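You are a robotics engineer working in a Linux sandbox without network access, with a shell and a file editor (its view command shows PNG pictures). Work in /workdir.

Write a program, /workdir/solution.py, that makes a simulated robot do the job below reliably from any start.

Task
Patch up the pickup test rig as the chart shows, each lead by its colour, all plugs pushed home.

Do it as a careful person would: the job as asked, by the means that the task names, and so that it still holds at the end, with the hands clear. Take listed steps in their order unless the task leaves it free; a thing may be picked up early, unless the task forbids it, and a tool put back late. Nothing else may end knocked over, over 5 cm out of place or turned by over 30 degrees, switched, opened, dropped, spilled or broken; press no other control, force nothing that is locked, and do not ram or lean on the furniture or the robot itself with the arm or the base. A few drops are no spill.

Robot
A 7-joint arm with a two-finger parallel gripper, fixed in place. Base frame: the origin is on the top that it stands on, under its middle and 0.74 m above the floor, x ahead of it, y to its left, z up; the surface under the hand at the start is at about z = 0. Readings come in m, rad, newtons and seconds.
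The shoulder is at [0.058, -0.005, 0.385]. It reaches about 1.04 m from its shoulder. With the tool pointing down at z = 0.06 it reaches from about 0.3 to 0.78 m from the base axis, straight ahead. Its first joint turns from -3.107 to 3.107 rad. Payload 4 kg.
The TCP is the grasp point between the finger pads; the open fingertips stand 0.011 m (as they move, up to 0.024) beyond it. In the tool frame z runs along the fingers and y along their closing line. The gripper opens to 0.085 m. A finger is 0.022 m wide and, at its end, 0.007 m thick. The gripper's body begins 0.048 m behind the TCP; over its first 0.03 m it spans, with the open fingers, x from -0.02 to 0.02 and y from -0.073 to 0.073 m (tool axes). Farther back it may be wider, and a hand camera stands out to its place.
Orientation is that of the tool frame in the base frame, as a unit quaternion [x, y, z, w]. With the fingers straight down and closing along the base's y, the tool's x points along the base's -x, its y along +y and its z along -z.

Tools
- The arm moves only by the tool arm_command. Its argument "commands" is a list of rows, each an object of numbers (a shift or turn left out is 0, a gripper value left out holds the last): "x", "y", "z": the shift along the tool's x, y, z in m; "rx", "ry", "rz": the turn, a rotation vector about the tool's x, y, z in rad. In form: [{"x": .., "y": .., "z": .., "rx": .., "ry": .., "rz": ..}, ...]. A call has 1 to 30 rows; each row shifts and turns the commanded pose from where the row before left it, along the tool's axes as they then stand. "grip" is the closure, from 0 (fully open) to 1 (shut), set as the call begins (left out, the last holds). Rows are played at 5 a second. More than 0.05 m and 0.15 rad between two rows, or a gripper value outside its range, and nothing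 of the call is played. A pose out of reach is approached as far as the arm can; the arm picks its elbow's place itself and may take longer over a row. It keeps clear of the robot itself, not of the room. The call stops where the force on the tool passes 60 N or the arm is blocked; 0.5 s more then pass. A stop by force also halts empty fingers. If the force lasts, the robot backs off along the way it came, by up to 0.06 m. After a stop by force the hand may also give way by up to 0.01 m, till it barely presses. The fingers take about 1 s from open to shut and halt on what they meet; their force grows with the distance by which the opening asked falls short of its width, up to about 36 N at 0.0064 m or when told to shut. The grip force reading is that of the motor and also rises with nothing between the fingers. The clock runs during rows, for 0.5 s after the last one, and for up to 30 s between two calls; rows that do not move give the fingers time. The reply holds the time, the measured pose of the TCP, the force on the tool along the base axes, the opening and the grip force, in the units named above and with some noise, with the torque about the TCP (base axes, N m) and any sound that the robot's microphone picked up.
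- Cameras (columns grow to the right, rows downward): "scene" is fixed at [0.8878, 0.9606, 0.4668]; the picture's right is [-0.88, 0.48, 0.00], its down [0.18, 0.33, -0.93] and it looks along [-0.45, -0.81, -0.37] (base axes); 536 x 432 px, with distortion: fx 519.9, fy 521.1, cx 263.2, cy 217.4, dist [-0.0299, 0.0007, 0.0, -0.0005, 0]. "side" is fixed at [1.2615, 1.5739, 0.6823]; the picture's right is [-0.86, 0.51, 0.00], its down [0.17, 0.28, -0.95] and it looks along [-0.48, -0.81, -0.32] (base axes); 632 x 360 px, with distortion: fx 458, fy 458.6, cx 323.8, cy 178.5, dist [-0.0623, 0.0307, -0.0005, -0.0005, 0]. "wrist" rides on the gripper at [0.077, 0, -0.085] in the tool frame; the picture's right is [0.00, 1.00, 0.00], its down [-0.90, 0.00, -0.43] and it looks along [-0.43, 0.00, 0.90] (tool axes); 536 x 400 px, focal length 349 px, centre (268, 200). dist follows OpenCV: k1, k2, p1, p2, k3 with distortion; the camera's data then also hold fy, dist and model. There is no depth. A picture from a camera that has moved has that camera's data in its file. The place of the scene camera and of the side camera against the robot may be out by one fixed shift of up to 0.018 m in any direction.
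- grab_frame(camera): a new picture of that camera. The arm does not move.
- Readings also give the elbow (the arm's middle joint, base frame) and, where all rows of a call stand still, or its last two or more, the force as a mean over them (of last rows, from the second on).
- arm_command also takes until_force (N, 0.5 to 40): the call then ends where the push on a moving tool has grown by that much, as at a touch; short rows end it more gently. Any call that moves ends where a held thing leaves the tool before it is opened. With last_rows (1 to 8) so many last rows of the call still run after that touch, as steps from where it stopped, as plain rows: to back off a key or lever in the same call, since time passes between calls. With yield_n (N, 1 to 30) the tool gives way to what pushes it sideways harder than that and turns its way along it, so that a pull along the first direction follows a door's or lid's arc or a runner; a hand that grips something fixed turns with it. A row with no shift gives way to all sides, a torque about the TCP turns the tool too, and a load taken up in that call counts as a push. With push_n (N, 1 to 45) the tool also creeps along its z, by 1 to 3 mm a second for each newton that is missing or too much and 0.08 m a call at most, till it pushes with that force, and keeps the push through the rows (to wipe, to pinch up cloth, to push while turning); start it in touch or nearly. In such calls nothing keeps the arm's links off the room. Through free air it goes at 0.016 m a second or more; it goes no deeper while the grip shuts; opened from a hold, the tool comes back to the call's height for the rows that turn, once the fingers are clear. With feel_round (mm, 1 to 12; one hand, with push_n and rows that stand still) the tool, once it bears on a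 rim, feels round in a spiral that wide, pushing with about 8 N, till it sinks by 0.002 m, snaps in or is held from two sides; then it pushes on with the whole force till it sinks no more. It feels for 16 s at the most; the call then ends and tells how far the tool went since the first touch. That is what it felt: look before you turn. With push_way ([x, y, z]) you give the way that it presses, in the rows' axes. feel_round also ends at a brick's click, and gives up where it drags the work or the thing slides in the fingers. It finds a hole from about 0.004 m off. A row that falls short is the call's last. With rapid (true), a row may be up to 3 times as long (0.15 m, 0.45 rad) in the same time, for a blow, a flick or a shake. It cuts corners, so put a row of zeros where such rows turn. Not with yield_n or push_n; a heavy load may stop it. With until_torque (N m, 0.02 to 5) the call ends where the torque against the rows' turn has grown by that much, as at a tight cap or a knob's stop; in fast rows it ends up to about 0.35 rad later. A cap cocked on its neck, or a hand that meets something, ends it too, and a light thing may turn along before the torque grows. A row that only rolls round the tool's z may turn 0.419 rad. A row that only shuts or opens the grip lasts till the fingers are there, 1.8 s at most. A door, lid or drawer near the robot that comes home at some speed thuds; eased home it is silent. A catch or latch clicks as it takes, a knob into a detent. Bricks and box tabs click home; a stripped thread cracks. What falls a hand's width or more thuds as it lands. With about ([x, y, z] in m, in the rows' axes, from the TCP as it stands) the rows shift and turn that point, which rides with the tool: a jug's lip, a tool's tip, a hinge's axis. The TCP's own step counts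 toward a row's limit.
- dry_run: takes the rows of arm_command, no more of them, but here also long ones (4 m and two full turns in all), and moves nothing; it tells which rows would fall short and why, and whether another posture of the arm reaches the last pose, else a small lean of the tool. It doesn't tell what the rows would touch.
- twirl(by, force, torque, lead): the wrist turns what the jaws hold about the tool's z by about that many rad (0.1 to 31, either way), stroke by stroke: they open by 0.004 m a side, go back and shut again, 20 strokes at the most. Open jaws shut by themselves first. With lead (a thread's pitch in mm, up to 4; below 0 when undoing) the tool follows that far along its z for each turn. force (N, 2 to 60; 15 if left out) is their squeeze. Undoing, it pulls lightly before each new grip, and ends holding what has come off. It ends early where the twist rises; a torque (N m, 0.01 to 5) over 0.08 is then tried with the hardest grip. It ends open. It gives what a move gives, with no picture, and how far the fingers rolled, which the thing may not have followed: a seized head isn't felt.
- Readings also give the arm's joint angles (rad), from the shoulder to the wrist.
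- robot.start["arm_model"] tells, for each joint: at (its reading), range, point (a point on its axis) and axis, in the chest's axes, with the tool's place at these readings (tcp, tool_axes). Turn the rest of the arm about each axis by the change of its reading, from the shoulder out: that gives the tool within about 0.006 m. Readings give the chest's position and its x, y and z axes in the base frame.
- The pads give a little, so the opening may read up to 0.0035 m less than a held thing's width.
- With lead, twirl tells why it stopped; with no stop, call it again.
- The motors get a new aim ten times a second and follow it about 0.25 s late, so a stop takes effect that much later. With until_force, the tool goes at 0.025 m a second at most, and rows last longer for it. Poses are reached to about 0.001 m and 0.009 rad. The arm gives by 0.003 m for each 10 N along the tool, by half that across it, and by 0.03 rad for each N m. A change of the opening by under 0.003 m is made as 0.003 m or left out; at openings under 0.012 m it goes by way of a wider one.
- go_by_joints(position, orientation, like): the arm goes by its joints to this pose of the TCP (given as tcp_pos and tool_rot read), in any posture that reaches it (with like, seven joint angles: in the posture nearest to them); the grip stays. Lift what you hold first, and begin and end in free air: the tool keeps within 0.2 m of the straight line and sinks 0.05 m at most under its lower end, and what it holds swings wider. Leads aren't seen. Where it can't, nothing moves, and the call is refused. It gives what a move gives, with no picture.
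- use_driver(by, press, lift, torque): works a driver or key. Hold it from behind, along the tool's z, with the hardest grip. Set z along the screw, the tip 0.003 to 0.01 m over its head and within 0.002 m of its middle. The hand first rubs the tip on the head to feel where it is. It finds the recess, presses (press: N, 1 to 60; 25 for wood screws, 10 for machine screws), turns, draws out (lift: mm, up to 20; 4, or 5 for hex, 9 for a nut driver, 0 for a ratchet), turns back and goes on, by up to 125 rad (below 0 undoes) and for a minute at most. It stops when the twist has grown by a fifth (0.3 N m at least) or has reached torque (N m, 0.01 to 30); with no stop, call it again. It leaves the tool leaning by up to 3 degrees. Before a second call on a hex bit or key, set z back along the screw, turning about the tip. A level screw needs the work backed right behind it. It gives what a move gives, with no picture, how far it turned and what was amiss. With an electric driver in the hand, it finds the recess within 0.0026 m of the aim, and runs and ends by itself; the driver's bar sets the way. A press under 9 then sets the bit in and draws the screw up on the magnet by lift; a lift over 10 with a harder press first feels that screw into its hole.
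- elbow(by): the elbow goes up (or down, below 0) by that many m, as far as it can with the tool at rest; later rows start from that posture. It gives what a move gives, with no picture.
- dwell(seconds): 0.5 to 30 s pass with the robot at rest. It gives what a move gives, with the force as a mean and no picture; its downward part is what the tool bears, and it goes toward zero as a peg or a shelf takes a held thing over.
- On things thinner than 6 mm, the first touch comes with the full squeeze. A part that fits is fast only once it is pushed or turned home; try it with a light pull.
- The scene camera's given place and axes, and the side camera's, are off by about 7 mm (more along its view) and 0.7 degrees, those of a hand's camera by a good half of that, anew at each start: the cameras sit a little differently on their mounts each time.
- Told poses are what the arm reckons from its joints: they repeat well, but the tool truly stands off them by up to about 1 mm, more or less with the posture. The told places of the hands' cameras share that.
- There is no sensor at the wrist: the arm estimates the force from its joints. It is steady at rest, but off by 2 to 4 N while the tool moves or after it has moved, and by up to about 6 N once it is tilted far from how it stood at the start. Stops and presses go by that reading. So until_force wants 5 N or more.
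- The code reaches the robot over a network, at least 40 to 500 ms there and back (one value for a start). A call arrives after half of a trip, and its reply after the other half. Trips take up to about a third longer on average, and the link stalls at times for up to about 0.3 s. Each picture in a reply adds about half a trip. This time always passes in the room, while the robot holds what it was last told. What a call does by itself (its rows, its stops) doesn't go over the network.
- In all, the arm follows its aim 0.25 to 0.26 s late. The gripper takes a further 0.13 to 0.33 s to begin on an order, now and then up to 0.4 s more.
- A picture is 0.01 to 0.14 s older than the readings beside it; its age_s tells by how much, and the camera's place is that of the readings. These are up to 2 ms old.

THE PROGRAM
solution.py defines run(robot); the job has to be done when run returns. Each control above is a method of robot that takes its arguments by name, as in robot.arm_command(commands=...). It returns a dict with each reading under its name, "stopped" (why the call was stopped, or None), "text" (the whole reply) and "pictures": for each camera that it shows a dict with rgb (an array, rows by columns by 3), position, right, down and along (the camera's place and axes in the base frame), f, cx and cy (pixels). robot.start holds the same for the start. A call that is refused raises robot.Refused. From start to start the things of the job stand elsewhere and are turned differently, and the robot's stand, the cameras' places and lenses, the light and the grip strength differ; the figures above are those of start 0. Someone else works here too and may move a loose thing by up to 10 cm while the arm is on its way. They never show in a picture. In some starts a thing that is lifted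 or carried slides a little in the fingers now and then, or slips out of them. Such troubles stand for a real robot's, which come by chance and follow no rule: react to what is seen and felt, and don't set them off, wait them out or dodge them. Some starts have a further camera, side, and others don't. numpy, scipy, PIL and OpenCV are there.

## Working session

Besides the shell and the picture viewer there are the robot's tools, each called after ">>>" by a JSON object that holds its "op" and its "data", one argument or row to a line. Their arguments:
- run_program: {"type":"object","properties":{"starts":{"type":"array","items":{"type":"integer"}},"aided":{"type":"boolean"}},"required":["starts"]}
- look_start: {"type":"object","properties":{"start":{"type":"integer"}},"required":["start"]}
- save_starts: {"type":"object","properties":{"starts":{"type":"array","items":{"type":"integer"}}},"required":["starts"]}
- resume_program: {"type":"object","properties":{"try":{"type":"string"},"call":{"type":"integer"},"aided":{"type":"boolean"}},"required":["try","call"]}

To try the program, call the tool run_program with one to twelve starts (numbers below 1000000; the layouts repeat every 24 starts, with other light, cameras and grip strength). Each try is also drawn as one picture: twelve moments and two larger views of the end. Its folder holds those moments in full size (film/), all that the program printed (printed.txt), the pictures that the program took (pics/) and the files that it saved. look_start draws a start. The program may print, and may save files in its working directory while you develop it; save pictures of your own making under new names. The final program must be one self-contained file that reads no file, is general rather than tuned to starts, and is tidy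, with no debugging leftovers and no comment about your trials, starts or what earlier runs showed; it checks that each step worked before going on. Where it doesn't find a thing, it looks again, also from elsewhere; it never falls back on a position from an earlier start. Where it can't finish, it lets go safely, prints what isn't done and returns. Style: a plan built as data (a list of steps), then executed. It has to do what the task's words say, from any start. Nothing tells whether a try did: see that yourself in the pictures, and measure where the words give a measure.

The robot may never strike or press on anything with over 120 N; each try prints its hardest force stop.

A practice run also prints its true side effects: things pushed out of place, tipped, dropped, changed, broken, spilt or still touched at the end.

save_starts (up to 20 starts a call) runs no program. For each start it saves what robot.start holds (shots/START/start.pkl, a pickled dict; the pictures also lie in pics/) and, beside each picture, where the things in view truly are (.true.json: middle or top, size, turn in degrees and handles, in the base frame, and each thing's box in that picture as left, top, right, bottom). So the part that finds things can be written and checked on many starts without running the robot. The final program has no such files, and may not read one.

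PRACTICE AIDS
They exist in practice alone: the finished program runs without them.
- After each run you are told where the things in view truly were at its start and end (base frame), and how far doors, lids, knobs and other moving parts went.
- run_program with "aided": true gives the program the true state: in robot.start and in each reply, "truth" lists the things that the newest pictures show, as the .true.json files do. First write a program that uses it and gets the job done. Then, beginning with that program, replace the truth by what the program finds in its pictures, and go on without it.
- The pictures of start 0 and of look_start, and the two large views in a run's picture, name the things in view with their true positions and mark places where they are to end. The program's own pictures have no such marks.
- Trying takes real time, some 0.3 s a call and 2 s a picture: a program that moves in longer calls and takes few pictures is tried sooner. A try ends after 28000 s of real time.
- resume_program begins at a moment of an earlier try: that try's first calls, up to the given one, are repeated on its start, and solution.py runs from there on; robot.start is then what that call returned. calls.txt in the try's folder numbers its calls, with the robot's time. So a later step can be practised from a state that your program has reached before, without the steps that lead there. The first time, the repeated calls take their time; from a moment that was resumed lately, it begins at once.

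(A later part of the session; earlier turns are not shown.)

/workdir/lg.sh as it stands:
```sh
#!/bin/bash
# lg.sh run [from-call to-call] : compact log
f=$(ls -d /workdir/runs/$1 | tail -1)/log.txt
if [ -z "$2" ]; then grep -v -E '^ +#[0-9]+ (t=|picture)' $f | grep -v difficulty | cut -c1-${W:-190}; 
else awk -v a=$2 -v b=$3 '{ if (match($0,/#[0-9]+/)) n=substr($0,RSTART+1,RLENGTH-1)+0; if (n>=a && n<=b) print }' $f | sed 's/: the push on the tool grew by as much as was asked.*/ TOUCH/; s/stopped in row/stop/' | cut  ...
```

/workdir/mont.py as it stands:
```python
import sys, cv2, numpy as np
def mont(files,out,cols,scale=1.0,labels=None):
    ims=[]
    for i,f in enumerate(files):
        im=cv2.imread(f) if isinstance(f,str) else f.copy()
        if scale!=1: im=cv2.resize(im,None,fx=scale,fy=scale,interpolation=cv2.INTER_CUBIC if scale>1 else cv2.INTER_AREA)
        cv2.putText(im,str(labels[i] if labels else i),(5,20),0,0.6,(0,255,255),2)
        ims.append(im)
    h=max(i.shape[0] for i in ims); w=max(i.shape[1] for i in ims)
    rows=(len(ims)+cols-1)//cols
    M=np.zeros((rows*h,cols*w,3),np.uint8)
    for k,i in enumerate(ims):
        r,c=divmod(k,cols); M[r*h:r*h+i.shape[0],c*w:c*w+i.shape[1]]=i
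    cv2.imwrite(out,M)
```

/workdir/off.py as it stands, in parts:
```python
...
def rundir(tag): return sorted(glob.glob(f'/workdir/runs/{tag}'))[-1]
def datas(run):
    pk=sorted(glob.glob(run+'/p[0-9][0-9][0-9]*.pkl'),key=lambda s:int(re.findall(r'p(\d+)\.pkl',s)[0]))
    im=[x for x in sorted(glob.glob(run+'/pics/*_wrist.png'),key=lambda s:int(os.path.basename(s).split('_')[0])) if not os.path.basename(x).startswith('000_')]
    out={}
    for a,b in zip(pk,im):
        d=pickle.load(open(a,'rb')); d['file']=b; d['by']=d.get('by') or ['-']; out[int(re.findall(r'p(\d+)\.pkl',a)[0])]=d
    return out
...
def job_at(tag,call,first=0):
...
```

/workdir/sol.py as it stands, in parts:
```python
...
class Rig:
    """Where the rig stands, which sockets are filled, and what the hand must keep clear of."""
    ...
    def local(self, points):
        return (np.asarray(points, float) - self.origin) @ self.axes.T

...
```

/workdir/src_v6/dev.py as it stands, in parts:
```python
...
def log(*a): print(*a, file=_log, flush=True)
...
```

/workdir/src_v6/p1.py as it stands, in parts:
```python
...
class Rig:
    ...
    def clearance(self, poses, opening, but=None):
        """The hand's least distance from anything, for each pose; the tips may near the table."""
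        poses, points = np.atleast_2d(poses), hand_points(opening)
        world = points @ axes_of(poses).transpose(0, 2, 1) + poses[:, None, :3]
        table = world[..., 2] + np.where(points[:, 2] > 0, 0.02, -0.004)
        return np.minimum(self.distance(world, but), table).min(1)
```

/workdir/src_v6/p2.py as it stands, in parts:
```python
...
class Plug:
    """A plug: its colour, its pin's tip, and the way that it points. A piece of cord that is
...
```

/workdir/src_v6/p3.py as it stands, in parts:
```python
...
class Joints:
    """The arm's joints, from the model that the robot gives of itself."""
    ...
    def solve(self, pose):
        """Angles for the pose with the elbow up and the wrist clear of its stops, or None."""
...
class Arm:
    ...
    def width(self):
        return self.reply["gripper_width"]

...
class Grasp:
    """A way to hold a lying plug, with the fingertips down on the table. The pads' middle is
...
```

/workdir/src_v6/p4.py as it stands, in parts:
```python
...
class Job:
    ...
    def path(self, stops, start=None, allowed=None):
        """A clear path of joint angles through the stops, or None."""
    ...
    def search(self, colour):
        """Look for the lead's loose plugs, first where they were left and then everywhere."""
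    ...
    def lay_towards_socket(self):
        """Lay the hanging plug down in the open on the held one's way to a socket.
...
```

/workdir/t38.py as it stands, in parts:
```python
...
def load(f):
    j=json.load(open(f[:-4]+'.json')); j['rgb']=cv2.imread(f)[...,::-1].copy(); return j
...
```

```bash
cd /workdir && ls runs/025_start147 | grep -v '^p[0-9]' ; W=210 ./lg.sh '025*147' 428 470 | cut -c1-170 | grep -v REFUSED | head -64; python3 -c "
import pickle,numpy as np
np.set_printoptions(precision=3,suppress=True)
r=pickle.load(open('rigs.pkl','rb'))
import sol as S
for k in sorted(r):
    g=S.Rig(*r[k][:3]); print(k,np.round(r[k][:3],3),'base at',g.local([0,0,0])[:2],'sh',g.local(S.SHOULDER)[:2],'pole',g.local(np.r_[S.POLE,0])[:2])
"
```

```text
calls.txt
film
film.png
log.txt
pics
printed.txt
solution.py
    #428 t=1099 n=0 adz=[0.542, -0.0528, 0.2224] F=[1.3, -1.9, 1.9] w=0.0259 q=[-1.5, 0.4, -0.1, 2.2, -0.0, 0.9, -1.8]  
    #429 t=1104 n=0 adz=[0.5159, -0.0213, 0.1904] F=[0.0, -2.2, 2.2] w=0.0259 q=[-1.6, 0.4, -0.1, 2.4, -0.2, 0.6, -0.4]  
    #430 t=1105 n=0 adz=[0.5156, -0.0213, 0.1367] F=[0.4, -0.8, 0.5] w=0.0259 q=[-1.7, 0.6, -0.1, 2.4, -0.2, 0.4, -0.4]  
    #431 t=1108 n=0 adz=[0.5111, -0.0275, 0.0904] F=[0.9, -2.3, 2.4] w=0.0259 q=[-1.7, 0.7, -0.2, 2.5, -0.1, 0.2, -0.5] the arm was blocked (upper arm on something outsid
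    #432 t=1110 n=0 adz=[0.5161, -0.0211, 0.1368] F=[1.9, -1.5, 2.1] w=0.0259 q=[-1.7, 0.6, -0.2, 2.4, -0.1, 0.4, -0.5]  
 ! close_in the arm was stopped: the arm was blocked (upper arm on something outside); the commanded pose is now the measured one
! plug_in the arm was stopped: the arm was blocked (upper arm on something outside); the commanded pose is now the measured one
> recover ()
 > let_go ()
    #433 t=1111 n=1 adz=[0.5161, -0.0211, 0.1367] F=[1.8, -1.5, 2.0] w=0.0259 q=[-1.7, 0.6, -0.2, 2.4, -0.1, 0.4, -0.5]  
> plug_in (purple, 1)
 > close_in (purple)
    #434 t=1114 n=0 adz=[0.5163, -0.0213, 0.1096] F=[2.1, -1.3, 3.5] w=0.0259 q=[-1.7, 0.7, -0.2, 2.4, -0.1, 0.3, -0.5]  
    #435 t=1115 n=0 adz=[0.5231, -0.0252, 0.0892] F=[1.3, -1.0, 1.7] w=0.0259 q=[-1.7, 0.7, -0.2, 2.4, -0.1, 0.2, -0.5]  
    #436 picture ['close_in', 'plug_in']
    #437 t=1121 n=0 adz=[0.5156, -0.0206, 0.1107] F=[0.3, -2.2, 2.1] w=0.0259 q=[-1.7, 0.6, -0.2, 2.4, -0.1, 0.3, -0.5]  
    #438 t=1128 n=0 adz=[0.5622, -0.0635, 0.11] F=[0.7, -1.2, 1.4] w=0.0259 q=[-1.3, 0.6, 0.2, 2.4, -0.7, 0.1, -2.5]  
    #439 t=1129 n=0 adz=[0.5624, -0.063, 0.0837] F=[0.7, -1.4, 2.4] w=0.0259 q=[-1.4, 0.7, 0.0, 2.4, -0.7, 0.0, -2.4]  
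    #440 picture ['close_in', 'plug_in']
 = close_in  G(purple at [0.5708, -0.0772, 0.003] yaw 2.59 tilt -0.00 lean [ 0. -0.] op 0.026 hold 0.60 cost 1.60 tip [0.028 0.    0.021]) INDIRECT CORD
 > take (G(purple at [0.5708, -0.0772, 0.003] yaw 2.59 tilt -0.00 lean [ 0. -0.] op 0.026 hold 0.60 cost 1.60 tip [0.028 0.    0.021]) INDIRECT CORD)
    #441 t=1135 n=6 adz=[0.5709, -0.0779, 0.0381] F=[1.9, -0.9, 3.4] w=0.0259 q=[-1.5, 0.9, -0.1, 2.4, -0.7, -0.1, -2.4]  
    #442 t=1139 n=13 adz=[0.5765, -0.0879, 0.0296] F=[1.7, -0.5, 2.8] w=0.0259 q=[-1.5, 0.9, -0.1, 2.4, -0.6, -0.2, -2.4] stop 13: the arm was blocked (upper arm on somet
  ! touch_down the arm was stopped: stop 13: the arm was blocked (upper arm on something outside); the commanded pose is now the measured one
 ! take the arm was stopped: stop 13: the arm was blocked (upper arm on something outside); the commanded pose is now the measured one
! plug_in the arm was stopped: stop 13: the arm was blocked (upper arm on something outside); the commanded pose is now the measured one
> recover ()
 > let_go ()
    #443 t=1140 n=1 adz=[0.5764, -0.0883, 0.0298] F=[2.0, -1.3, 3.0] w=0.0259 q=[-1.5, 0.9, -0.1, 2.4, -0.6, -0.2, -2.4]  
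    #444 t=1142 n=6 adz=[0.5744, -0.0874, 0.0897] F=[2.0, -2.0, 0.9] w=0.0259 q=[-1.4, 0.7, 0.1, 2.4, -0.7, 0.1, -2.4]  
> plug_in (purple, 1)
 > close_in (purple)
    #445 t=1147 n=0 adz=[0.5752, -0.0869, 0.1098] F=[2.7, -1.5, 1.3] w=0.0259 q=[-1.3, 0.6, 0.1, 2.4, -0.5, 0.1, -2.5]  
    #446 t=1148 n=0 adz=[0.5577, -0.0581, 0.11] F=[1.5, -2.6, 2.6] w=0.0259 q=[-1.4, 0.6, 0.1, 2.5, -0.6, 0.1, -2.6]  
    #447 t=1149 n=0 adz=[0.5581, -0.0578, 0.0839] F=[1.4, -1.0, 2.8] w=0.0259 q=[-1.5, 0.7, -0.0, 2.5, -0.6, -0.0, -2.5]  
    #448 picture ['close_in', 'plug_in']
    #449 t=1154 n=0 adz=[0.5581, -0.0584, 0.1099] F=[2.4, -2.2, 1.6] w=0.0259 q=[-1.4, 0.6, 0.1, 2.5, -0.6, 0.1, -2.5]  
    #450 t=1160 n=0 adz=[0.5223, -0.0274, 0.1115] F=[0.9, -2.0, 2.2] w=0.0259 q=[-1.8, 0.7, -0.2, 2.4, -0.2, 0.4, -0.5] the arm was blocked (upper arm on something outsid
    #451 t=1167 n=0 adz=[0.5583, -0.0585, 0.1096] F=[1.0, -1.4, 0.9] w=0.0259 q=[-1.4, 0.6, 0.1, 2.5, -0.6, 0.1, -2.5]  
 ! close_in the arm was stopped: the arm was blocked (upper arm on something outside); the commanded pose is now the measured one
! plug_in the arm was stopped: the arm was blocked (upper arm on something outside); the commanded pose is now the measured one
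> recover ()
 > let_go ()
    #452 t=1168 n=1 adz=[0.5582, -0.0584, 0.1095] F=[1.0, -1.4, 1.0] w=0.0259 q=[-1.4, 0.6, 0.1, 2.5, -0.6, 0.1, -2.5]  
    #453 t=1170 n=6 adz=[0.5583, -0.0585, 0.1699] F=[1.3, -1.9, 3.4] w=0.0259 q=[-1.1, 0.4, 0.5, 2.4, -0.5, 0.4, -2.6]  
> plug_in (purple, 2)
 > close_in (purple)
    #454 t=1181 n=0 adz=[0.5089, -0.0265, 0.1132] F=[0.4, -1.5, 2.1] w=0.0259 q=[-1.8, 0.7, -0.2, 2.4, -0.2, 0.4, -0.5] the arm was blocked (upper arm on something outsid
    #455 t=1188 n=0 adz=[0.5587, -0.0585, 0.1697] F=[2.5, -0.7, 1.3] w=0.0259 q=[-1.1, 0.4, 0.5, 2.4, -0.5, 0.4, -2.5]  
 ! close_in the arm was stopped: the arm was blocked (upper arm on something outside); the commanded pose is now the measured one
! plug_in the arm was stopped: the arm was blocked (upper arm on something outside); the commanded pose is now the measured one
> recover ()
 > let_go ()
    #456 t=1189 n=1 adz=[0.5591, -0.0585, 0.17] F=[2.6, -1.5, 2.2] w=0.0259 q=[-1.1, 0.4, 0.5, 2.4, -0.5, 0.4, -2.6]  
> plug_in (purple, 2)
 > close_in (purple)
    #457 t=1200 n=0 adz=[0.5098, -0.0262, 0.1128] F=[1.8, -2.8, 0.3] w=0.0259 q=[-1.8, 0.7, -0.2, 2.4, -0.2, 0.4, -0.5] the arm was blocked (upper arm on something outsid
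    #458 t=1206 n=0 adz=[0.5589, -0.0584, 0.1703] F=[1.1, -1.0, 2.2] w=0.0259 q=[-1.1, 0.4, 0.5, 2.4, -0.5, 0.4, -2.6]  
 ! close_in the arm was stopped: the arm was blocked (upper arm on something outside); the commanded pose is now the measured one
! plug_in the arm was stopped: the arm was blocked (upper arm on something outside); the commanded pose is now the measured one
> recover ()
 > let_go ()
    #459 t=1207 n=1 adz=[0.5591, -0.0588, 0.1705] F=[0.8, -1.0, 2.2] w=0.0259 q=[-1.1, 0.4, 0.5, 2.4, -0.5, 0.4, -2.6]  
> plug_in (purple, 2)
0 [0.516 0.083 5.498] base at [0.424 0.306] sh [0.381 0.264] pole [0.353 0.455]
1 [0.342 0.38  0.   ] base at [0.38  0.342] sh [0.38  0.282] pole [0.225 0.397]
2 [ 0.442 -0.304  4.728] base at [0.437 0.312] sh [0.377 0.311] pole [0.49  0.467]
3 [0.45  0.164 5.498] base at [0.434 0.202] sh [0.392 0.16 ] pole [0.363 0.351]
4 [0.346 0.055 0.   ] base at [0.055 0.346] sh [0.055 0.286] pole [-0.1    0.401]
5 [ 0.387 -0.228  3.927] base at [ 0.435 -0.112] sh [ 0.392 -0.07 ] pole [ 0.583 -0.041]
6 [0.346 0.38  0.   ] base at [0.38  0.346] sh [0.38  0.286] pole [0.225 0.401]
7 [ 0.35  -0.133  0.   ] base at [-0.133  0.35 ] sh [-0.133  0.29 ] pole [-0.288  0.405]
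8 [0.337 0.388 0.016] base at [0.383 0.344] sh [0.384 0.284] pole [0.227 0.396]
9 [0.504 0.084 5.466] base at [0.425 0.284] sh [0.381 0.243] pole [0.359 0.434]
10 [0.438 0.1   4.68 ] base at [ 0.435 -0.113] sh [ 0.375 -0.112] pole [0.495 0.04 ]
11 [0.524 0.092 5.514] base at [0.431 0.313] sh [0.389 0.27 ] pole [0.358 0.46 ]
12 [0.421 0.104 4.68 ] base at [ 0.417 -0.117] sh [ 0.358 -0.115] pole [0.477 0.036]
13 [ 0.342 -0.013  0.016] base at [-0.018  0.342] sh [-0.018  0.282] pole [-0.174  0.395]
14 [ 0.342 -0.021  0.016] base at [-0.026  0.342] sh [-0.026  0.282] pole [-0.182  0.395]
15 [0.434 0.096 4.696] base at [ 0.432 -0.102] sh [ 0.372 -0.101] pole [0.49  0.052]
16 [0.508 0.089 5.53 ] base at [0.412 0.31 ] sh [0.371 0.266] pole [0.337 0.456]
17 [0.508 0.092 5.482] base at [0.429 0.288] sh [0.386 0.246] pole [0.361 0.437]
18 [ 0.354 -0.092  0.016] base at [-0.098  0.353] sh [-0.097  0.293] pole [-0.254  0.405]
19 [0.35  0.025 0.   ] base at [0.025 0.35 ] sh [0.025 0.29 ] pole [-0.13   0.405]
20 [0.512 0.021 5.533] base at [0.364 0.36 ] sh [0.323 0.316] pole [0.288 0.506]
21 [0.533 0.101 5.498] base at [0.448 0.306] sh [0.406 0.263] pole [0.378 0.454]
22 [0.52  0.093 5.53 ] base at [0.424 0.316] sh [0.383 0.272] pole [0.348 0.462]
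23 [ 0.224 -0.233  5.498] base at [-0.006  0.323] sh [-0.049  0.281] pole [-0.077  0.472]
```

```bash
cd /workdir && head -c 600 runs/025_start147/calls.txt; echo; sed -n '431,433p' runs/025_start147/calls.txt | cut -c1-400; cat > t39.py <<'E'
from off import *
import sys
st=pickle.load(open('shots/1/start.pkl','rb')); J=S.Joints(st)
print(J.points.round(3)); print(J.range.T.round(2))
def pts(q):
    angles=np.array([q],float)
    turns = S.Rotation.from_rotvec(((angles - J.at)[..., None] * J.axes).reshape(-1, 3)).as_matrix().reshape(-1, 7, 3, 3)
    links = np.diff(np.vstack([J.points, J.tcp]), axis=0)
    points, turned = [J.points[0]], np.eye(3)
    for k in range(7):
        turned = turned @ turns[0, k]; points.append(points[-1] + turned @ links[k])
    return np.array(points)
if __name__=='__main__':
  print(pts([0]*7).round(3))
  R=pickle.load(open('rigs.pkl','rb'))
  rows=[]
  for run in sorted(glob.glob('runs/02[0-9]*')):
    n=int(re.findall(r'start(\d+)',run)[0]); rig=S.Rig(*R[n%24][:3])
    if not os.path.exists(run+'/log.txt'): continue
    for l in open(run+'/log.txt'):
        m=re.search(r'#(\d+) t=.*w=(\S+) q=(\[.*?\])(.*)',l)
        if m:
            q=eval(m.group(3)); P=rig.local(pts(q))
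            rows.append((P[3][0],P[3][1],P[3][2],os.path.basename(run),m.group(1),q,'upper arm' in m.group(4)))
  rows.sort(key=lambda r:-r[0])
  seen=set()
  for r in rows[:400]:
    k=(r[3],tuple(r[5][:2]),r[6])
    if k not in seen and len(seen)<30: print(np.round(r[:3],3),*r[3:]); seen.add(k)
  print('blocked'); 
  for r in rows:
    if r[6]: print(np.round(r[:3],3),*r[3:6])
  print('min d'); rows.sort(key=lambda r:r[1])
  for r in rows[:3]: print(np.round(r[:3],3),*r[3:])
  print('min a'); rows.sort(key=lambda r:r[0])
  for r in rows[:3]: print(np.round(r[:3],3),*r[3:])
E
python3 t39.py
```

```text
1 0.1 s grab_frame
2 0.6 s grab_frame
3 0.9 s grab_frame
4 8.7 s arm_command
5 11.1 s go_by_joints
6 11.3 s grab_frame
7 16.6 s go_by_joints
8 16.8 s grab_frame
9 23.2 s go_by_joints
10 24.6 s go_by_joints
11 24.9 s grab_frame
12 26.6 s go_by_joints
13 31.4 s go_by_joints
14 33.3 s go_by_joints
15 33.5 s grab_frame
16 35.6 s go_by_joints
17 39.0 s go_by_joints
18 39.3 s grab_frame
19 44.6 s go_by_joints
20 44.9 s grab_frame
21 49.0 s go_by_joints
22 49.2 s grab_frame
23 55.6 s go_by_joints
24 55.8 s grab_frame
25 61.4 s go_by_joints
26 61.6 s grab_frame
27 69.3 s arm_command
28 73.1 s go_by_jo
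431 1146.6 s go_by_joints
432 1147.8 s go_by_joints
433 1149.1 s go_by_joints
[[ 0.06   0.     0.257]
 [ 0.065 -0.001  0.385]
 [ 0.083  0.053  0.588]
 [ 0.088  0.109  0.79 ]
 [ 0.111  0.308  0.734]
 [ 0.126  0.409  0.704]
 [ 0.126  0.409  0.537]]
[[-3.05  3.05]
 [-2.2   2.2 ]
 [-3.05  3.05]
 [ 0.03  2.53]
 [-3.05  3.05]
 [-2.04  2.04]
 [-3.05  3.05]]
[[ 0.06   0.     0.257]
 [ 0.06  -0.005  0.385]
 [ 0.06  -0.012  0.595]
 [ 0.06  -0.005  0.806]
 [ 0.06   0.001  1.014]
 [ 0.06   0.001  1.12 ]
 [ 0.06   0.001  1.287]
 [ 0.06   0.001  1.43 ]]
[0.624 0.022 0.708] 025_start147 450 [-1.8, 0.7, -0.2, 2.4, -0.2, 0.4, -0.5] True
[0.624 0.022 0.708] 025_start147 491 [-1.8, 0.7, -0.2, 2.3, -0.2, 0.4, -0.4] False
[ 0.611 -0.085  0.647] 025_start147 422 [-1.5, 0.9, -0.1, 2.4, -0.4, -0.1, -2.3] False
[ 0.611 -0.085  0.647] 025_start147 442 [-1.5, 0.9, -0.1, 2.4, -0.6, -0.2, -2.4] True
[ 0.609 -0.     0.708] 025_start147 431 [-1.7, 0.7, -0.2, 2.5, -0.1, 0.2, -0.5] True
[ 0.609 -0.     0.708] 025_start147 434 [-1.7, 0.7, -0.2, 2.4, -0.1, 0.3, -0.5] False
[0.595 0.04  0.733] 025_start147 487 [-1.8, 0.6, -0.2, 2.3, -0.2, 0.5, -0.4] False
[0.588 0.35  0.711] 022_start140 312 [-2.4, 0.7, -1.8, 1.8, 0.7, 1.6, 2.6] False
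[0.583 0.02  0.733] 025_start147 430 [-1.7, 0.6, -0.1, 2.4, -0.2, 0.4, -0.4] False
[ 0.581 -0.162  0.578] 021_start51 318 [-1.3, 1.1, -0.4, 2.5, -0.1, -0.2, -1.1] False
[ 0.573 -0.041  0.707] 025_start147 447 [-1.5, 0.7, -0.0, 2.5, -0.6, -0.0, -2.5] False
[ 0.57  -0.144  0.614] 021_start51 317 [-1.3, 1.0, -0.4, 2.5, -0.1, -0.1, -1.1] False
[ 0.57  -0.144  0.614] 025_start147 309 [-1.3, 1.0, -0.4, 2.5, 0.0, -0.1, -1.2] False
[ 0.57  -0.082  0.68 ] 021_start51 315 [-1.4, 0.8, -0.4, 2.5, -0.1, 0.0, -1.1] False
[ 0.57  -0.082  0.68 ] 025_start147 307 [-1.4, 0.8, -0.4, 2.5, 0.0, 0.0, -1.2] False
[0.556 0.325 0.736] 022_start140 314 [-2.3, 0.6, -1.8, 2.1, 0.7, 1.2, 2.6] False
[ 0.553 -0.059  0.706] 025_start147 444 [-1.4, 0.7, 0.1, 2.4, -0.7, 0.1, -2.4] False
[0.542 0.074 0.735] 022_start141 197 [1.7, -0.6, 0.9, 2.1, 0.5, 1.5, 2.5] False
[ 0.533 -0.031  0.732] 025_start147 424 [-1.4, 0.6, 0.1, 2.4, -0.3, 0.2, -2.5] False
[0.533 0.079 0.773] 025_start147 520 [-1.8, 0.4, -0.2, 2.3, -0.2, 0.7, -0.4] False
[ 0.529 -0.139  0.647] 025_start147 420 [-1.2, 0.9, -0.1, 2.4, -0.6, -0.2, -2.5] False
[0.524 0.065 0.773] 025_start147 486 [-1.7, 0.4, -0.1, 2.3, -0.2, 0.7, -0.4] False
[0.516 0.165 0.787] 021_start51 23 [0.7, -0.3, -0.0, 2.2, -0.0, 1.3, -0.4] False
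[0.516 0.165 0.787] 025_start147 23 [0.7, -0.3, -0.0, 2.2, -0.0, 1.3, -0.4] False
[0.514 0.052 0.773] 025_start147 429 [-1.6, 0.4, -0.1, 2.4, -0.2, 0.6, -0.4] False
[ 0.514 -0.045  0.731] 025_start147 438 [-1.3, 0.6, 0.2, 2.4, -0.7, 0.1, -2.5] False
[ 0.506 -0.085  0.707] 025_start147 358 [-1.2, 0.7, -0.1, 2.4, 0.3, 0.1, 2.4] False
[0.503 0.04  0.773] 025_start147 428 [-1.5, 0.4, -0.1, 2.2, -0.0, 0.9, -1.8] False
[ 0.495 -0.012  0.755] 025_start147 357 [-1.3, 0.5, -0.2, 2.4, 0.2, 0.3, 2.5] False
[0.49  0.405 0.772] 021_start49 23 [0.7, -0.4, -0.1, 2.2, 0.2, 1.3, 1.5] False
blocked
[0.624 0.022 0.708] 025_start147 450 [-1.8, 0.7, -0.2, 2.4, -0.2, 0.4, -0.5]
[0.624 0.022 0.708] 025_start147 454 [-1.8, 0.7, -0.2, 2.4, -0.2, 0.4, -0.5]
[0.624 0.022 0.708] 025_start147 457 [-1.8, 0.7, -0.2, 2.4, -0.2, 0.4, -0.5]
[0.624 0.022 0.708] 025_start147 460 [-1.8, 0.7, -0.2, 2.4, -0.2, 0.4, -0.4]
[0.624 0.022 0.708] 025_start147 463 [-1.8, 0.7, -0.2, 2.3, -0.1, 0.4, -0.4]
[0.624 0.022 0.708] 025_start147 488 [-1.8, 0.7, -0.2, 2.4, -0.2, 0.4, -0.4]
[0.624 0.022 0.708] 025_start147 492 [-1.8, 0.7, -0.2, 2.4, -0.2, 0.4, -0.4]
[0.624 0.022 0.708] 025_start147 496 [-1.8, 0.7, -0.2, 2.3, -0.2, 0.4, -0.4]
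[0.624 0.022 0.708] 025_start147 500 [-1.8, 0.7, -0.2, 2.4, -0.2, 0.4, -0.4]
[0.624 0.022 0.708] 025_start147 504 [-1.8, 0.7, -0.2, 2.4, -0.2, 0.4, -0.4]
[0.624 0.022 0.708] 025_start147 508 [-1.8, 0.7, -0.2, 2.4, -0.2, 0.4, -0.4]
[0.624 0.022 0.708] 025_start147 512 [-1.8, 0.7, -0.2, 2.4, -0.2, 0.4, -0.4]
[0.624 0.022 0.708] 025_start147 516 [-1.8, 0.7, -0.2, 2.4, -0.2, 0.4, -0.4]
[0.624 0.022 0.708] 025_start147 542 [-1.8, 0.7, -0.2, 2.4, -0.2, 0.4, -0.4]
[0.624 0.022 0.708] 025_start147 546 [-1.8, 0.7, -0.2, 2.4, -0.2, 0.4, -0.4]
[0.624 0.022 0.708] 025_start147 548 [-1.8, 0.7, -0.2, 2.4, -0.2, 0.4, -0.4]
[0.624 0.022 0.708] 025_start147 549 [-1.8, 0.7, -0.2, 2.4, -0.2, 0.4, -0.4]
[ 0.611 -0.085  0.647] 025_start147 442 [-1.5, 0.9, -0.1, 2.4, -0.6, -0.2, -2.4]
[ 0.609 -0.     0.708] 025_start147 431 [-1.7, 0.7, -0.2, 2.5, -0.1, 0.2, -0.5]
min d
[ 0.16  -0.203  0.735] 025_start154 4 [-0.4, 0.6, -1.0, 1.3, 0.5, 1.5, 2.6] False
[ 0.153 -0.179  0.736] 025_start159 237 [-0.3, 0.6, -1.8, 1.8, 0.6, 1.5, 2.6] False
[ 0.402 -0.169  0.646] 025_start147 338 [-0.8, 0.9, -0.0, 2.5, -0.0, -0.1, -1.4] False
min a
[-0.524  0.335  0.534] 022_start127 102 [1.7, 1.2, 0.7, 2.1, 0.1, 0.0, 1.4] False
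[-0.524  0.335  0.534] 022_start127 103 [1.7, 1.2, 0.7, 2.1, 0.1, -0.0, 1.3] False
[-0.524  0.335  0.534] 022_start127 104 [1.7, 1.2, 0.7, 2.1, 0.1, -0.0, 1.3] False
```

View /workdir/runs/025_start147/film.png

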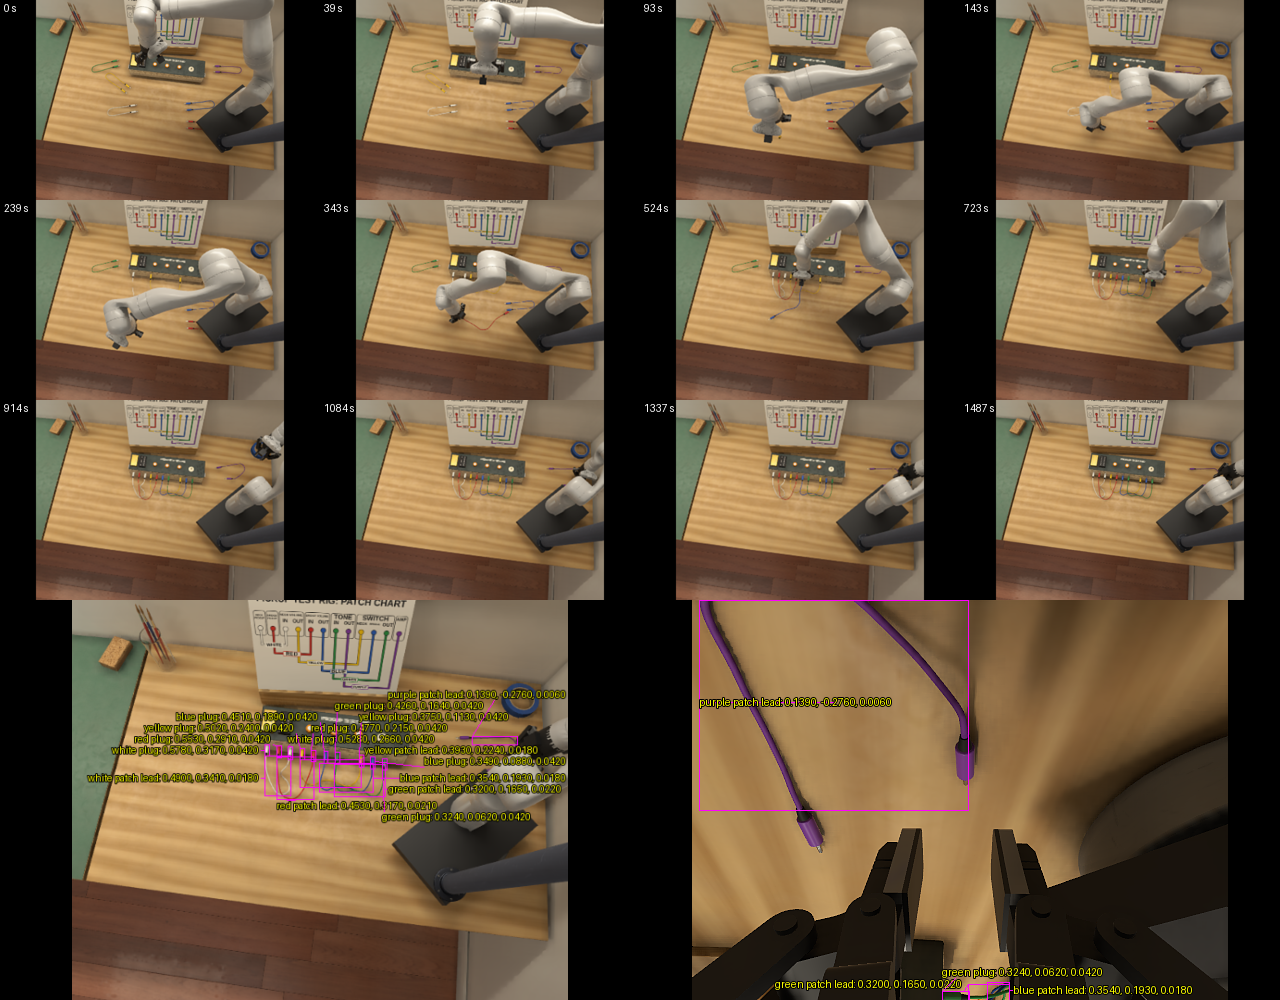

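```bash
cd /workdir && cat > t40.py <<'E'
from off import *
import sys,time
from t39 import pts
tag,call,col=sys.argv[1],int(sys.argv[2]),sys.argv[3]
j=job_at(tag,call); rig=j.rig; arm=j.arm
D=datas(rundir(tag)); d=[v for k,v in D.items() if k<=call and v['held']][-1]
plug=S.Plug(d['held'][0],np.array([0,0,0.0055]),np.array([1.,0,0])); g=S.Grasp(plug,0,0,0.03,0.026); g.tip,g.way=d['held'][1:]; j.held=g
print('at',rig.local(arm.aim[:3]),arm.aim[3:],arm.angles())
why=[]
def path(stops,start=None,allowed=None):
    p=arm.joints.path(arm.angles() if start is None else start,stops)
    tagg='arc' if start is not None else 'go%d'%len(stops)
    if p is None: why.append((tagg,'ik',[rig.local(s[:3]).round(2).tolist() for s in stops if arm.joints.solve(s) is None][:1])); return None
    poses,room=arm.joints.poses(p); clear=rig.clearance(poses,max(arm.opening,arm.width()))
    r=None
    if clear.min() < min(0.015,*(clear[[0,-1]]-0.002)): r=('clear',round(clear.min(),3),rig.local(poses[clear.argmin(),:3]).round(2))
    elif room.min() < min(S.POLE_ROOM,*(room[[0,-1]]-0.002)): r=('room',round(room.min(),3))
    elif poses[:,2].min() < min(S.TRAVEL,*poses[[0,-1],2])-0.015: r=('low',)
    elif allowed is not None and not allowed(poses): r=('allowed',)
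    why.append((tagg,r)); return None if r else p
j.path=path
try: print(j.lay_towards_socket())
except S.Trouble as t: print(t)
import collections
print(len(why)); 
for w in why[:int(os.environ.get('N',25))]: print(w)
print(collections.Counter((w[0],w[1] if isinstance(w[1],str) else (w[1] or ('ok',))[0]) for w in why))
E
python3 t40.py '025*147' 316 purple; for r in runs/02[1-5]*; do grep -H -B1 -m3 '! lay_towards_socket' $r/log.txt 2>/dev/null >/dev/null && echo $r $(awk '/#[0-9]+ t=/{l=$1" "$4" "$5" "$6} /! lay_towards_socket/{print l" |"}' $r/log.txt); done
```

```text
[[ 0.06   0.     0.257]
 [ 0.065 -0.001  0.385]
 [ 0.083  0.053  0.588]
 [ 0.088  0.109  0.79 ]
 [ 0.111  0.308  0.734]
 [ 0.126  0.409  0.704]
 [ 0.126  0.409  0.537]]
[[-3.05  3.05]
 [-2.2   2.2 ]
 [-3.05  3.05]
 [ 0.03  2.53]
 [-3.05  3.05]
 [-2.04  2.04]
 [-3.05  3.05]]
at [ 0.3736 -0.0988  0.4027] [-5.335  -0.0137 -0.068 ] [-2.  -0.3 -0.9  2.  -0.3  1.3 -1. ]
there is no place to lay the lead
60
('arc', None)
('go1', ('room', np.float64(0.119)))
('go3', ('room', np.float64(0.069)))
('go5', ('room', np.float64(0.069)))
('go12', ('room', np.float64(0.07)))
('arc', None)
('go1', ('room', np.float64(0.132)))
('go3', ('room', np.float64(0.069)))
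('go6', ('room', np.float64(0.069)))
('go12', ('room', np.float64(0.07)))
('arc', None)
('go1', ('room', np.float64(0.116)))
('go3', ('room', np.float64(0.069)))
('go5', ('room', np.float64(0.069)))
('go11', ('room', np.float64(0.07)))
('arc', None)
('go1', ('clear', np.float64(0.01), array([ 0.17, -0.18,  0.5 ])))
('go3', ('room', np.float64(0.069)))
('go6', ('room', np.float64(0.069)))
('go13', ('room', np.float64(0.07)))
('arc', None)
('go1', ('room', np.float64(0.127)))
('go3', ('room', np.float64(0.069)))
('go6', ('room', np.float64(0.069)))
('go12', ('room', np.float64(0.07)))
Counter({('arc', 'ok'): 12, ('go3', 'room'): 12, ('go1', 'room'): 9, ('go5', 'room'): 7, ('go6', 'room'): 5, ('go11', 'room'): 5, ('go12', 'room'): 3, ('go13', 'room'): 3, ('go1', 'clear'): 2, ('go10', 'room'): 1, ('go1', 'allowed'): 1})
runs/021_start51 #323 adz=[0.3798, -0.0805, 0.3997] |
runs/021_start76 #184 adz=[0.1801, 0.1, 0.4902] |
runs/022_start139 #230 adz=[0.1801, 0.0996, 0.4903] |
runs/025_start147 #316 adz=[0.3797, -0.0799, 0.3998] |
runs/025_start148 #177 adz=[0.1801, 0.1, 0.4905] |
runs/025_start154 #191 adz=[0.1401, 0.1398, 0.3999] |
runs/025_start157 #194 adz=[-0.3602, 0.2198, 0.4002] |
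runs/025_start163 #231 adz=[0.1798, 0.1002, 0.4901] |
```

```bash
cd /workdir && sed -i 's/^print(J.points.round(3)); print(J.range.T.round(2))$//' t39.py && for x in "148 170 190" "154 186 196" "157 189 200"; do set -- $x; echo == $1; W=150 ./lg.sh "025*$1" $2 $3 | sed 's/F=\[[^]]*\] //' | head -32; done; N=6 python3 t40.py '025*154' 191 red;  N=6 python3 t40.py '025*157' 194 red; N=8 python3 t40.py '025*148' 175 red
```

```text
== 148
    #170 t=450 n=5 adz=[0.1745, 0.0711, 0.0377] w=0.0256 q=[-0.6, 0.9, -0.0, 2.5, -0.1, -0.2, -0.8]  
    #171 t=453 n=13 adz=[0.1751, 0.0713, 0.024] w=0.0256 q=[-0.6, 0.9, -0.0, 2.5, -0.0, -0.3, -0.8] stop 13: the force on the tool c
  = touch_down ([0.2746, -0.1395, 0.024, -4.564, 0.0, -0.0]) 0.0000
    #172 t=455 n=1 adz=[0.1751, 0.0711, 0.0244] w=0.0108 q=[-0.6, 0.9, -0.0, 2.5, -0.0, -0.3, -0.8]  
    #173 t=457 n=7 adz=[0.1739, 0.0707, 0.0842] w=0.0108 q=[-0.6, 0.7, -0.0, 2.5, -0.0, -0.0, -0.8]  
    #174 picture ['take', 'plug_in']
  = correct d=[ 1.1 -0.4  1.1] tip=[-33.2  -0.4  19.6] tilt 0.000 -> 0.024
 > hang ()
    #175 t=461 n=0 adz=[0.2314, 0.0526, 0.2677] w=0.0108 q=[-1.2, 0.2, -0.4, 2.2, -0.2, 0.7, -0.5]  
    #176 t=464 n=0 adz=[0.1803, 0.1001, 0.4005] w=0.0108 q=[-2.0, -0.3, -1.0, 2.0, -0.3, 1.3, -0.3]  
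 > lay_towards_socket ()
    #177 t=470 n=0 adz=[0.1801, 0.1, 0.4905] w=0.0108 q=[-2.0, -0.3, -0.8, 1.7, -0.2, 1.6, -0.3]  
    #178 REFUSED go_by_joints it found no way there; nothing moved [ 0.313 -0.24   0.49 ] [-1.71  0.69 -1.87  1.48  0.68  1.83  2.64]
    #179 REFUSED go_by_joints it found no way there; nothing moved [ 0.248 -0.229  0.4  ] [-2.03  0.67 -1.89  1.86  0.63  1.53  2.59]
  = lay (_) None
 ! lay_towards_socket there is no place to lay the lead
! plug_in there is no place to lay the lead
> recover ()
 > put_down ()
  > hang ()
    #180 t=474 n=0 adz=[0.1805, 0.0999, 0.3998] w=0.0108 q=[-2.0, -0.3, -0.9, 2.0, -0.3, 1.3, -0.3]  
    #181 t=479 n=0 adz=[0.4798, -0.0243, 0.3994] w=0.0108 q=[-1.0, 0.6, 0.0, 1.1, -0.0, 1.5, 0.5]  
    #182 t=480 n=0 adz=[0.4796, -0.024, 0.3348] w=0.0108 q=[-1.0, 0.6, 0.0, 1.2, -0.0, 1.3, 0.5]  
    #183 t=482 n=0 adz=[0.439, 0.0665, 0.3182] w=0.0108 q=[-1.1, 0.4, 0.0, 1.6, -0.0, 1.1, 0.7]  
    #184 t=484 n=0 adz=[0.4025, 0.1467, 0.2671] w=0.0108 q=[-1.2, 0.4, 0.0, 1.9, -0.0, 0.9, 0.8]  
    #185 t=486 n=0 adz=[0.3754, 0.207, 0.1859] w=0.0108 q=[-1.3, 0.5, 0.0, 2.1, -0.0, 0.6, 0.9]  
    #186 t=488 n=0 adz=[0.3596, 0.2399, 0.0841] w=0.0108 q=[-1.4, 0.7, -0.0, 2.3, 0.0, 0.2, 1.0]  
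  = lay (_) 0
    #187 t=490 n=5 adz=[0.36, 0.2399, 0.0376] w=0.0108 q=[-1.4, 0.9, 0.0, 2.3, 0.0, 0.0, 1.0]  
    #188 t=494 n=13 adz=[0.3605, 0.2397, 0.0243] w=0.0108 q=[-1.4, 0.9, 0.0, 2.2, 0.0, 0.0, 1.0] stop 13: the force on the tool chan
  = touch_down ([0.1064, -0.3251, 0.024, -3.564, 0.0, 0.0]) 0.0003
  > let_go ()
== 154
    #186 t=371 n=5 adz=[0.1462, 0.1342, 0.0372] w=0.0257 q=[0.8, 0.9, 0.0, 2.2, 0.0, 0.0, 1.8]  
    #187 t=374 n=13 adz=[0.1461, 0.1343, 0.0239] w=0.0257 q=[0.8, 0.9, 0.0, 2.2, 0.0, 0.0, 1.8] stop 13: the force on the tool chang
  = touch_down ([0.2898, 0.2391, 0.024, -0.469, 0.0, -0.0]) -0.0001
    #188 t=375 n=1 adz=[0.1459, 0.1345, 0.0243] w=0.0109 q=[0.8, 0.9, 0.0, 2.2, 0.0, 0.0, 1.8]  
    #189 t=377 n=7 adz=[0.1464, 0.1347, 0.0837] w=0.0109 q=[0.8, 0.7, -0.0, 2.2, 0.1, 0.2, 1.8]  
    #190 picture ['take', 'plug_in']
  = correct d=[ 0.4  1.4 -7.9] tip=[-33.3   1.4  10.5] tilt 0.002 -> -0.212
 > hang ()
    #191 t=381 n=0 adz=[0.1401, 0.1398, 0.3999] w=0.0109 q=[0.8, 0.1, -0.0, 1.8, 0.0, 1.3, 1.9]  
 > lay_towards_socket ()
  = lay (_) None
 ! lay_towards_socket there is no place to lay the lead
! plug_in there is no place to lay the lead
> recover ()
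 > put_down ()
  > hang ()
    #192 t=382 n=0 adz=[0.14, 0.1399, 0.3995] w=0.0109 q=[0.8, 0.1, -0.0, 1.8, 0.0, 1.3, 1.9]  
    #193 t=387 n=0 adz=[0.4196, 0.3292, 0.3999] w=0.0109 q=[1.1, 0.4, -0.8, 1.5, 0.3, 1.4, 0.7]  
    #194 t=388 n=0 adz=[0.4199, 0.3296, 0.3344] w=0.0109 q=[1.2, 0.5, -0.7, 1.6, 0.3, 1.2, 0.7]  
    #195 t=390 n=0 adz=[0.3302, 0.2845, 0.3183] w=0.0109 q=[1.1, 0.3, -0.5, 1.8, 0.2, 1.1, 1.0]  
    #196 t=391 n=0 adz=[0.2523, 0.2462, 0.2662] w=0.0109 q=[1.2, 0.3, -0.1, 2.0, 0.0, 0.8, 1.4]  
== 157
    #189 t=442 n=5 adz=[-0.355, 0.2291, 0.0378] w=0.0255 q=[1.4, 0.9, -0.1, 2.2, 0.5, 0.1, 2.4]  
    #190 t=445 n=13 adz=[-0.3558, 0.2288, 0.0238] w=0.0255 q=[1.4, 0.9, -0.0, 2.2, 0.5, 0.1, 2.3] stop 13: the force on the tool ch
  = touch_down ([0.1183, 0.3421, 0.024, 1.0777, 0.0, -0.0]) -0.0002
    #191 t=446 n=1 adz=[-0.3559, 0.2289, 0.0242] w=0.0107 q=[1.4, 0.9, -0.0, 2.2, 0.5, 0.1, 2.3]  
    #192 t=448 n=7 adz=[-0.3547, 0.2286, 0.0841] w=0.0107 q=[1.3, 0.7, -0.2, 2.2, 0.5, 0.2, 2.4]  
    #193 picture ['take', 'plug_in']
  = correct d=[ -0.1   0.7 -10.5] tip=[-33.6   0.7   7.9] tilt 0.002 -> -0.276
 > hang ()
    #194 t=452 n=0 adz=[-0.3602, 0.2198, 0.4002] w=0.0107 q=[0.7, 0.2, -0.8, 1.7, 0.2, 1.3, 2.7]  
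 > lay_towards_socket ()
  = lay (_) None
 ! lay_towards_socket there is no place to lay the lead
! plug_in there is no place to lay the lead
> recover ()
 > put_down ()
  > hang ()
    #195 t=453 n=0 adz=[-0.3602, 0.2197, 0.3999] w=0.0107 q=[0.7, 0.2, -0.8, 1.7, 0.2, 1.3, 2.7]  
    #196 t=458 n=0 adz=[-0.3608, 0.3627, 0.4002] w=0.0107 q=[0.8, 0.6, -1.6, 1.7, 0.6, 1.5, 1.3]  
    #197 t=459 n=0 adz=[-0.3608, 0.3622, 0.335] w=0.0107 q=[0.8, 0.6, -1.4, 1.9, 0.6, 1.2, 1.3]  
    #198 t=462 n=0 adz=[-0.4155, 0.2798, 0.3188] w=0.0107 q=[1.1, 0.4, -0.6, 1.8, 0.3, 1.1, 1.9]  
    #199 t=464 n=0 adz=[-0.4635, 0.2059, 0.2659] w=0.0107 q=[1.3, 0.5, -0.1, 1.7, 0.1, 1.0, 2.2]  
    #200 t=465 n=0 adz=[-0.5, 0.1503, 0.1857] w=0.0107 q=[1.3, 0.7, 0.0, 1.6, -0.0, 0.8, 2.5]  
at [0.1532 0.1269 0.3929] [-0.4413 -0.042   0.0407] [ 0.8  0.1 -0.   1.8  0.   1.3  1.9]
(5, array([ 0.4534,  0.1374,  0.0604, -1.577 , -0.0024,  0.    ]))
3
('arc', None)
('go1', None)
('go5', None)
Counter({('arc', 'ok'): 1, ('go1', 'ok'): 1, ('go5', 'ok'): 1})
at [-0.3632  0.2009  0.4071] [ 1.1017  0.0023 -0.05  ] [ 0.7  0.2 -0.8  1.7  0.2  1.3  2.7]
(0, array([ 0.3132,  0.184 ,  0.0603, -0.0038, -0.    , -0.0024]))
3
('arc', None)
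('go1', None)
('go5', None)
Counter({('arc', 'ok'): 1, ('go1', 'ok'): 1, ('go5', 'ok'): 1})
at [0.2232 0.0354 0.2682] [-4.6005  0.0941 -0.1947] [-1.2  0.2 -0.4  2.2 -0.2  0.7 -0.5]
(1, array([ 0.3106,  0.1974,  0.0605,  0.0029,  0.    , -0.0002]))
4
('arc', None)
('go1', ('allowed',))
('go3', None)
('go5', None)
Counter({('arc', 'ok'): 1, ('go1', 'allowed'): 1, ('go3', 'ok'): 1, ('go5', 'ok'): 1})
```

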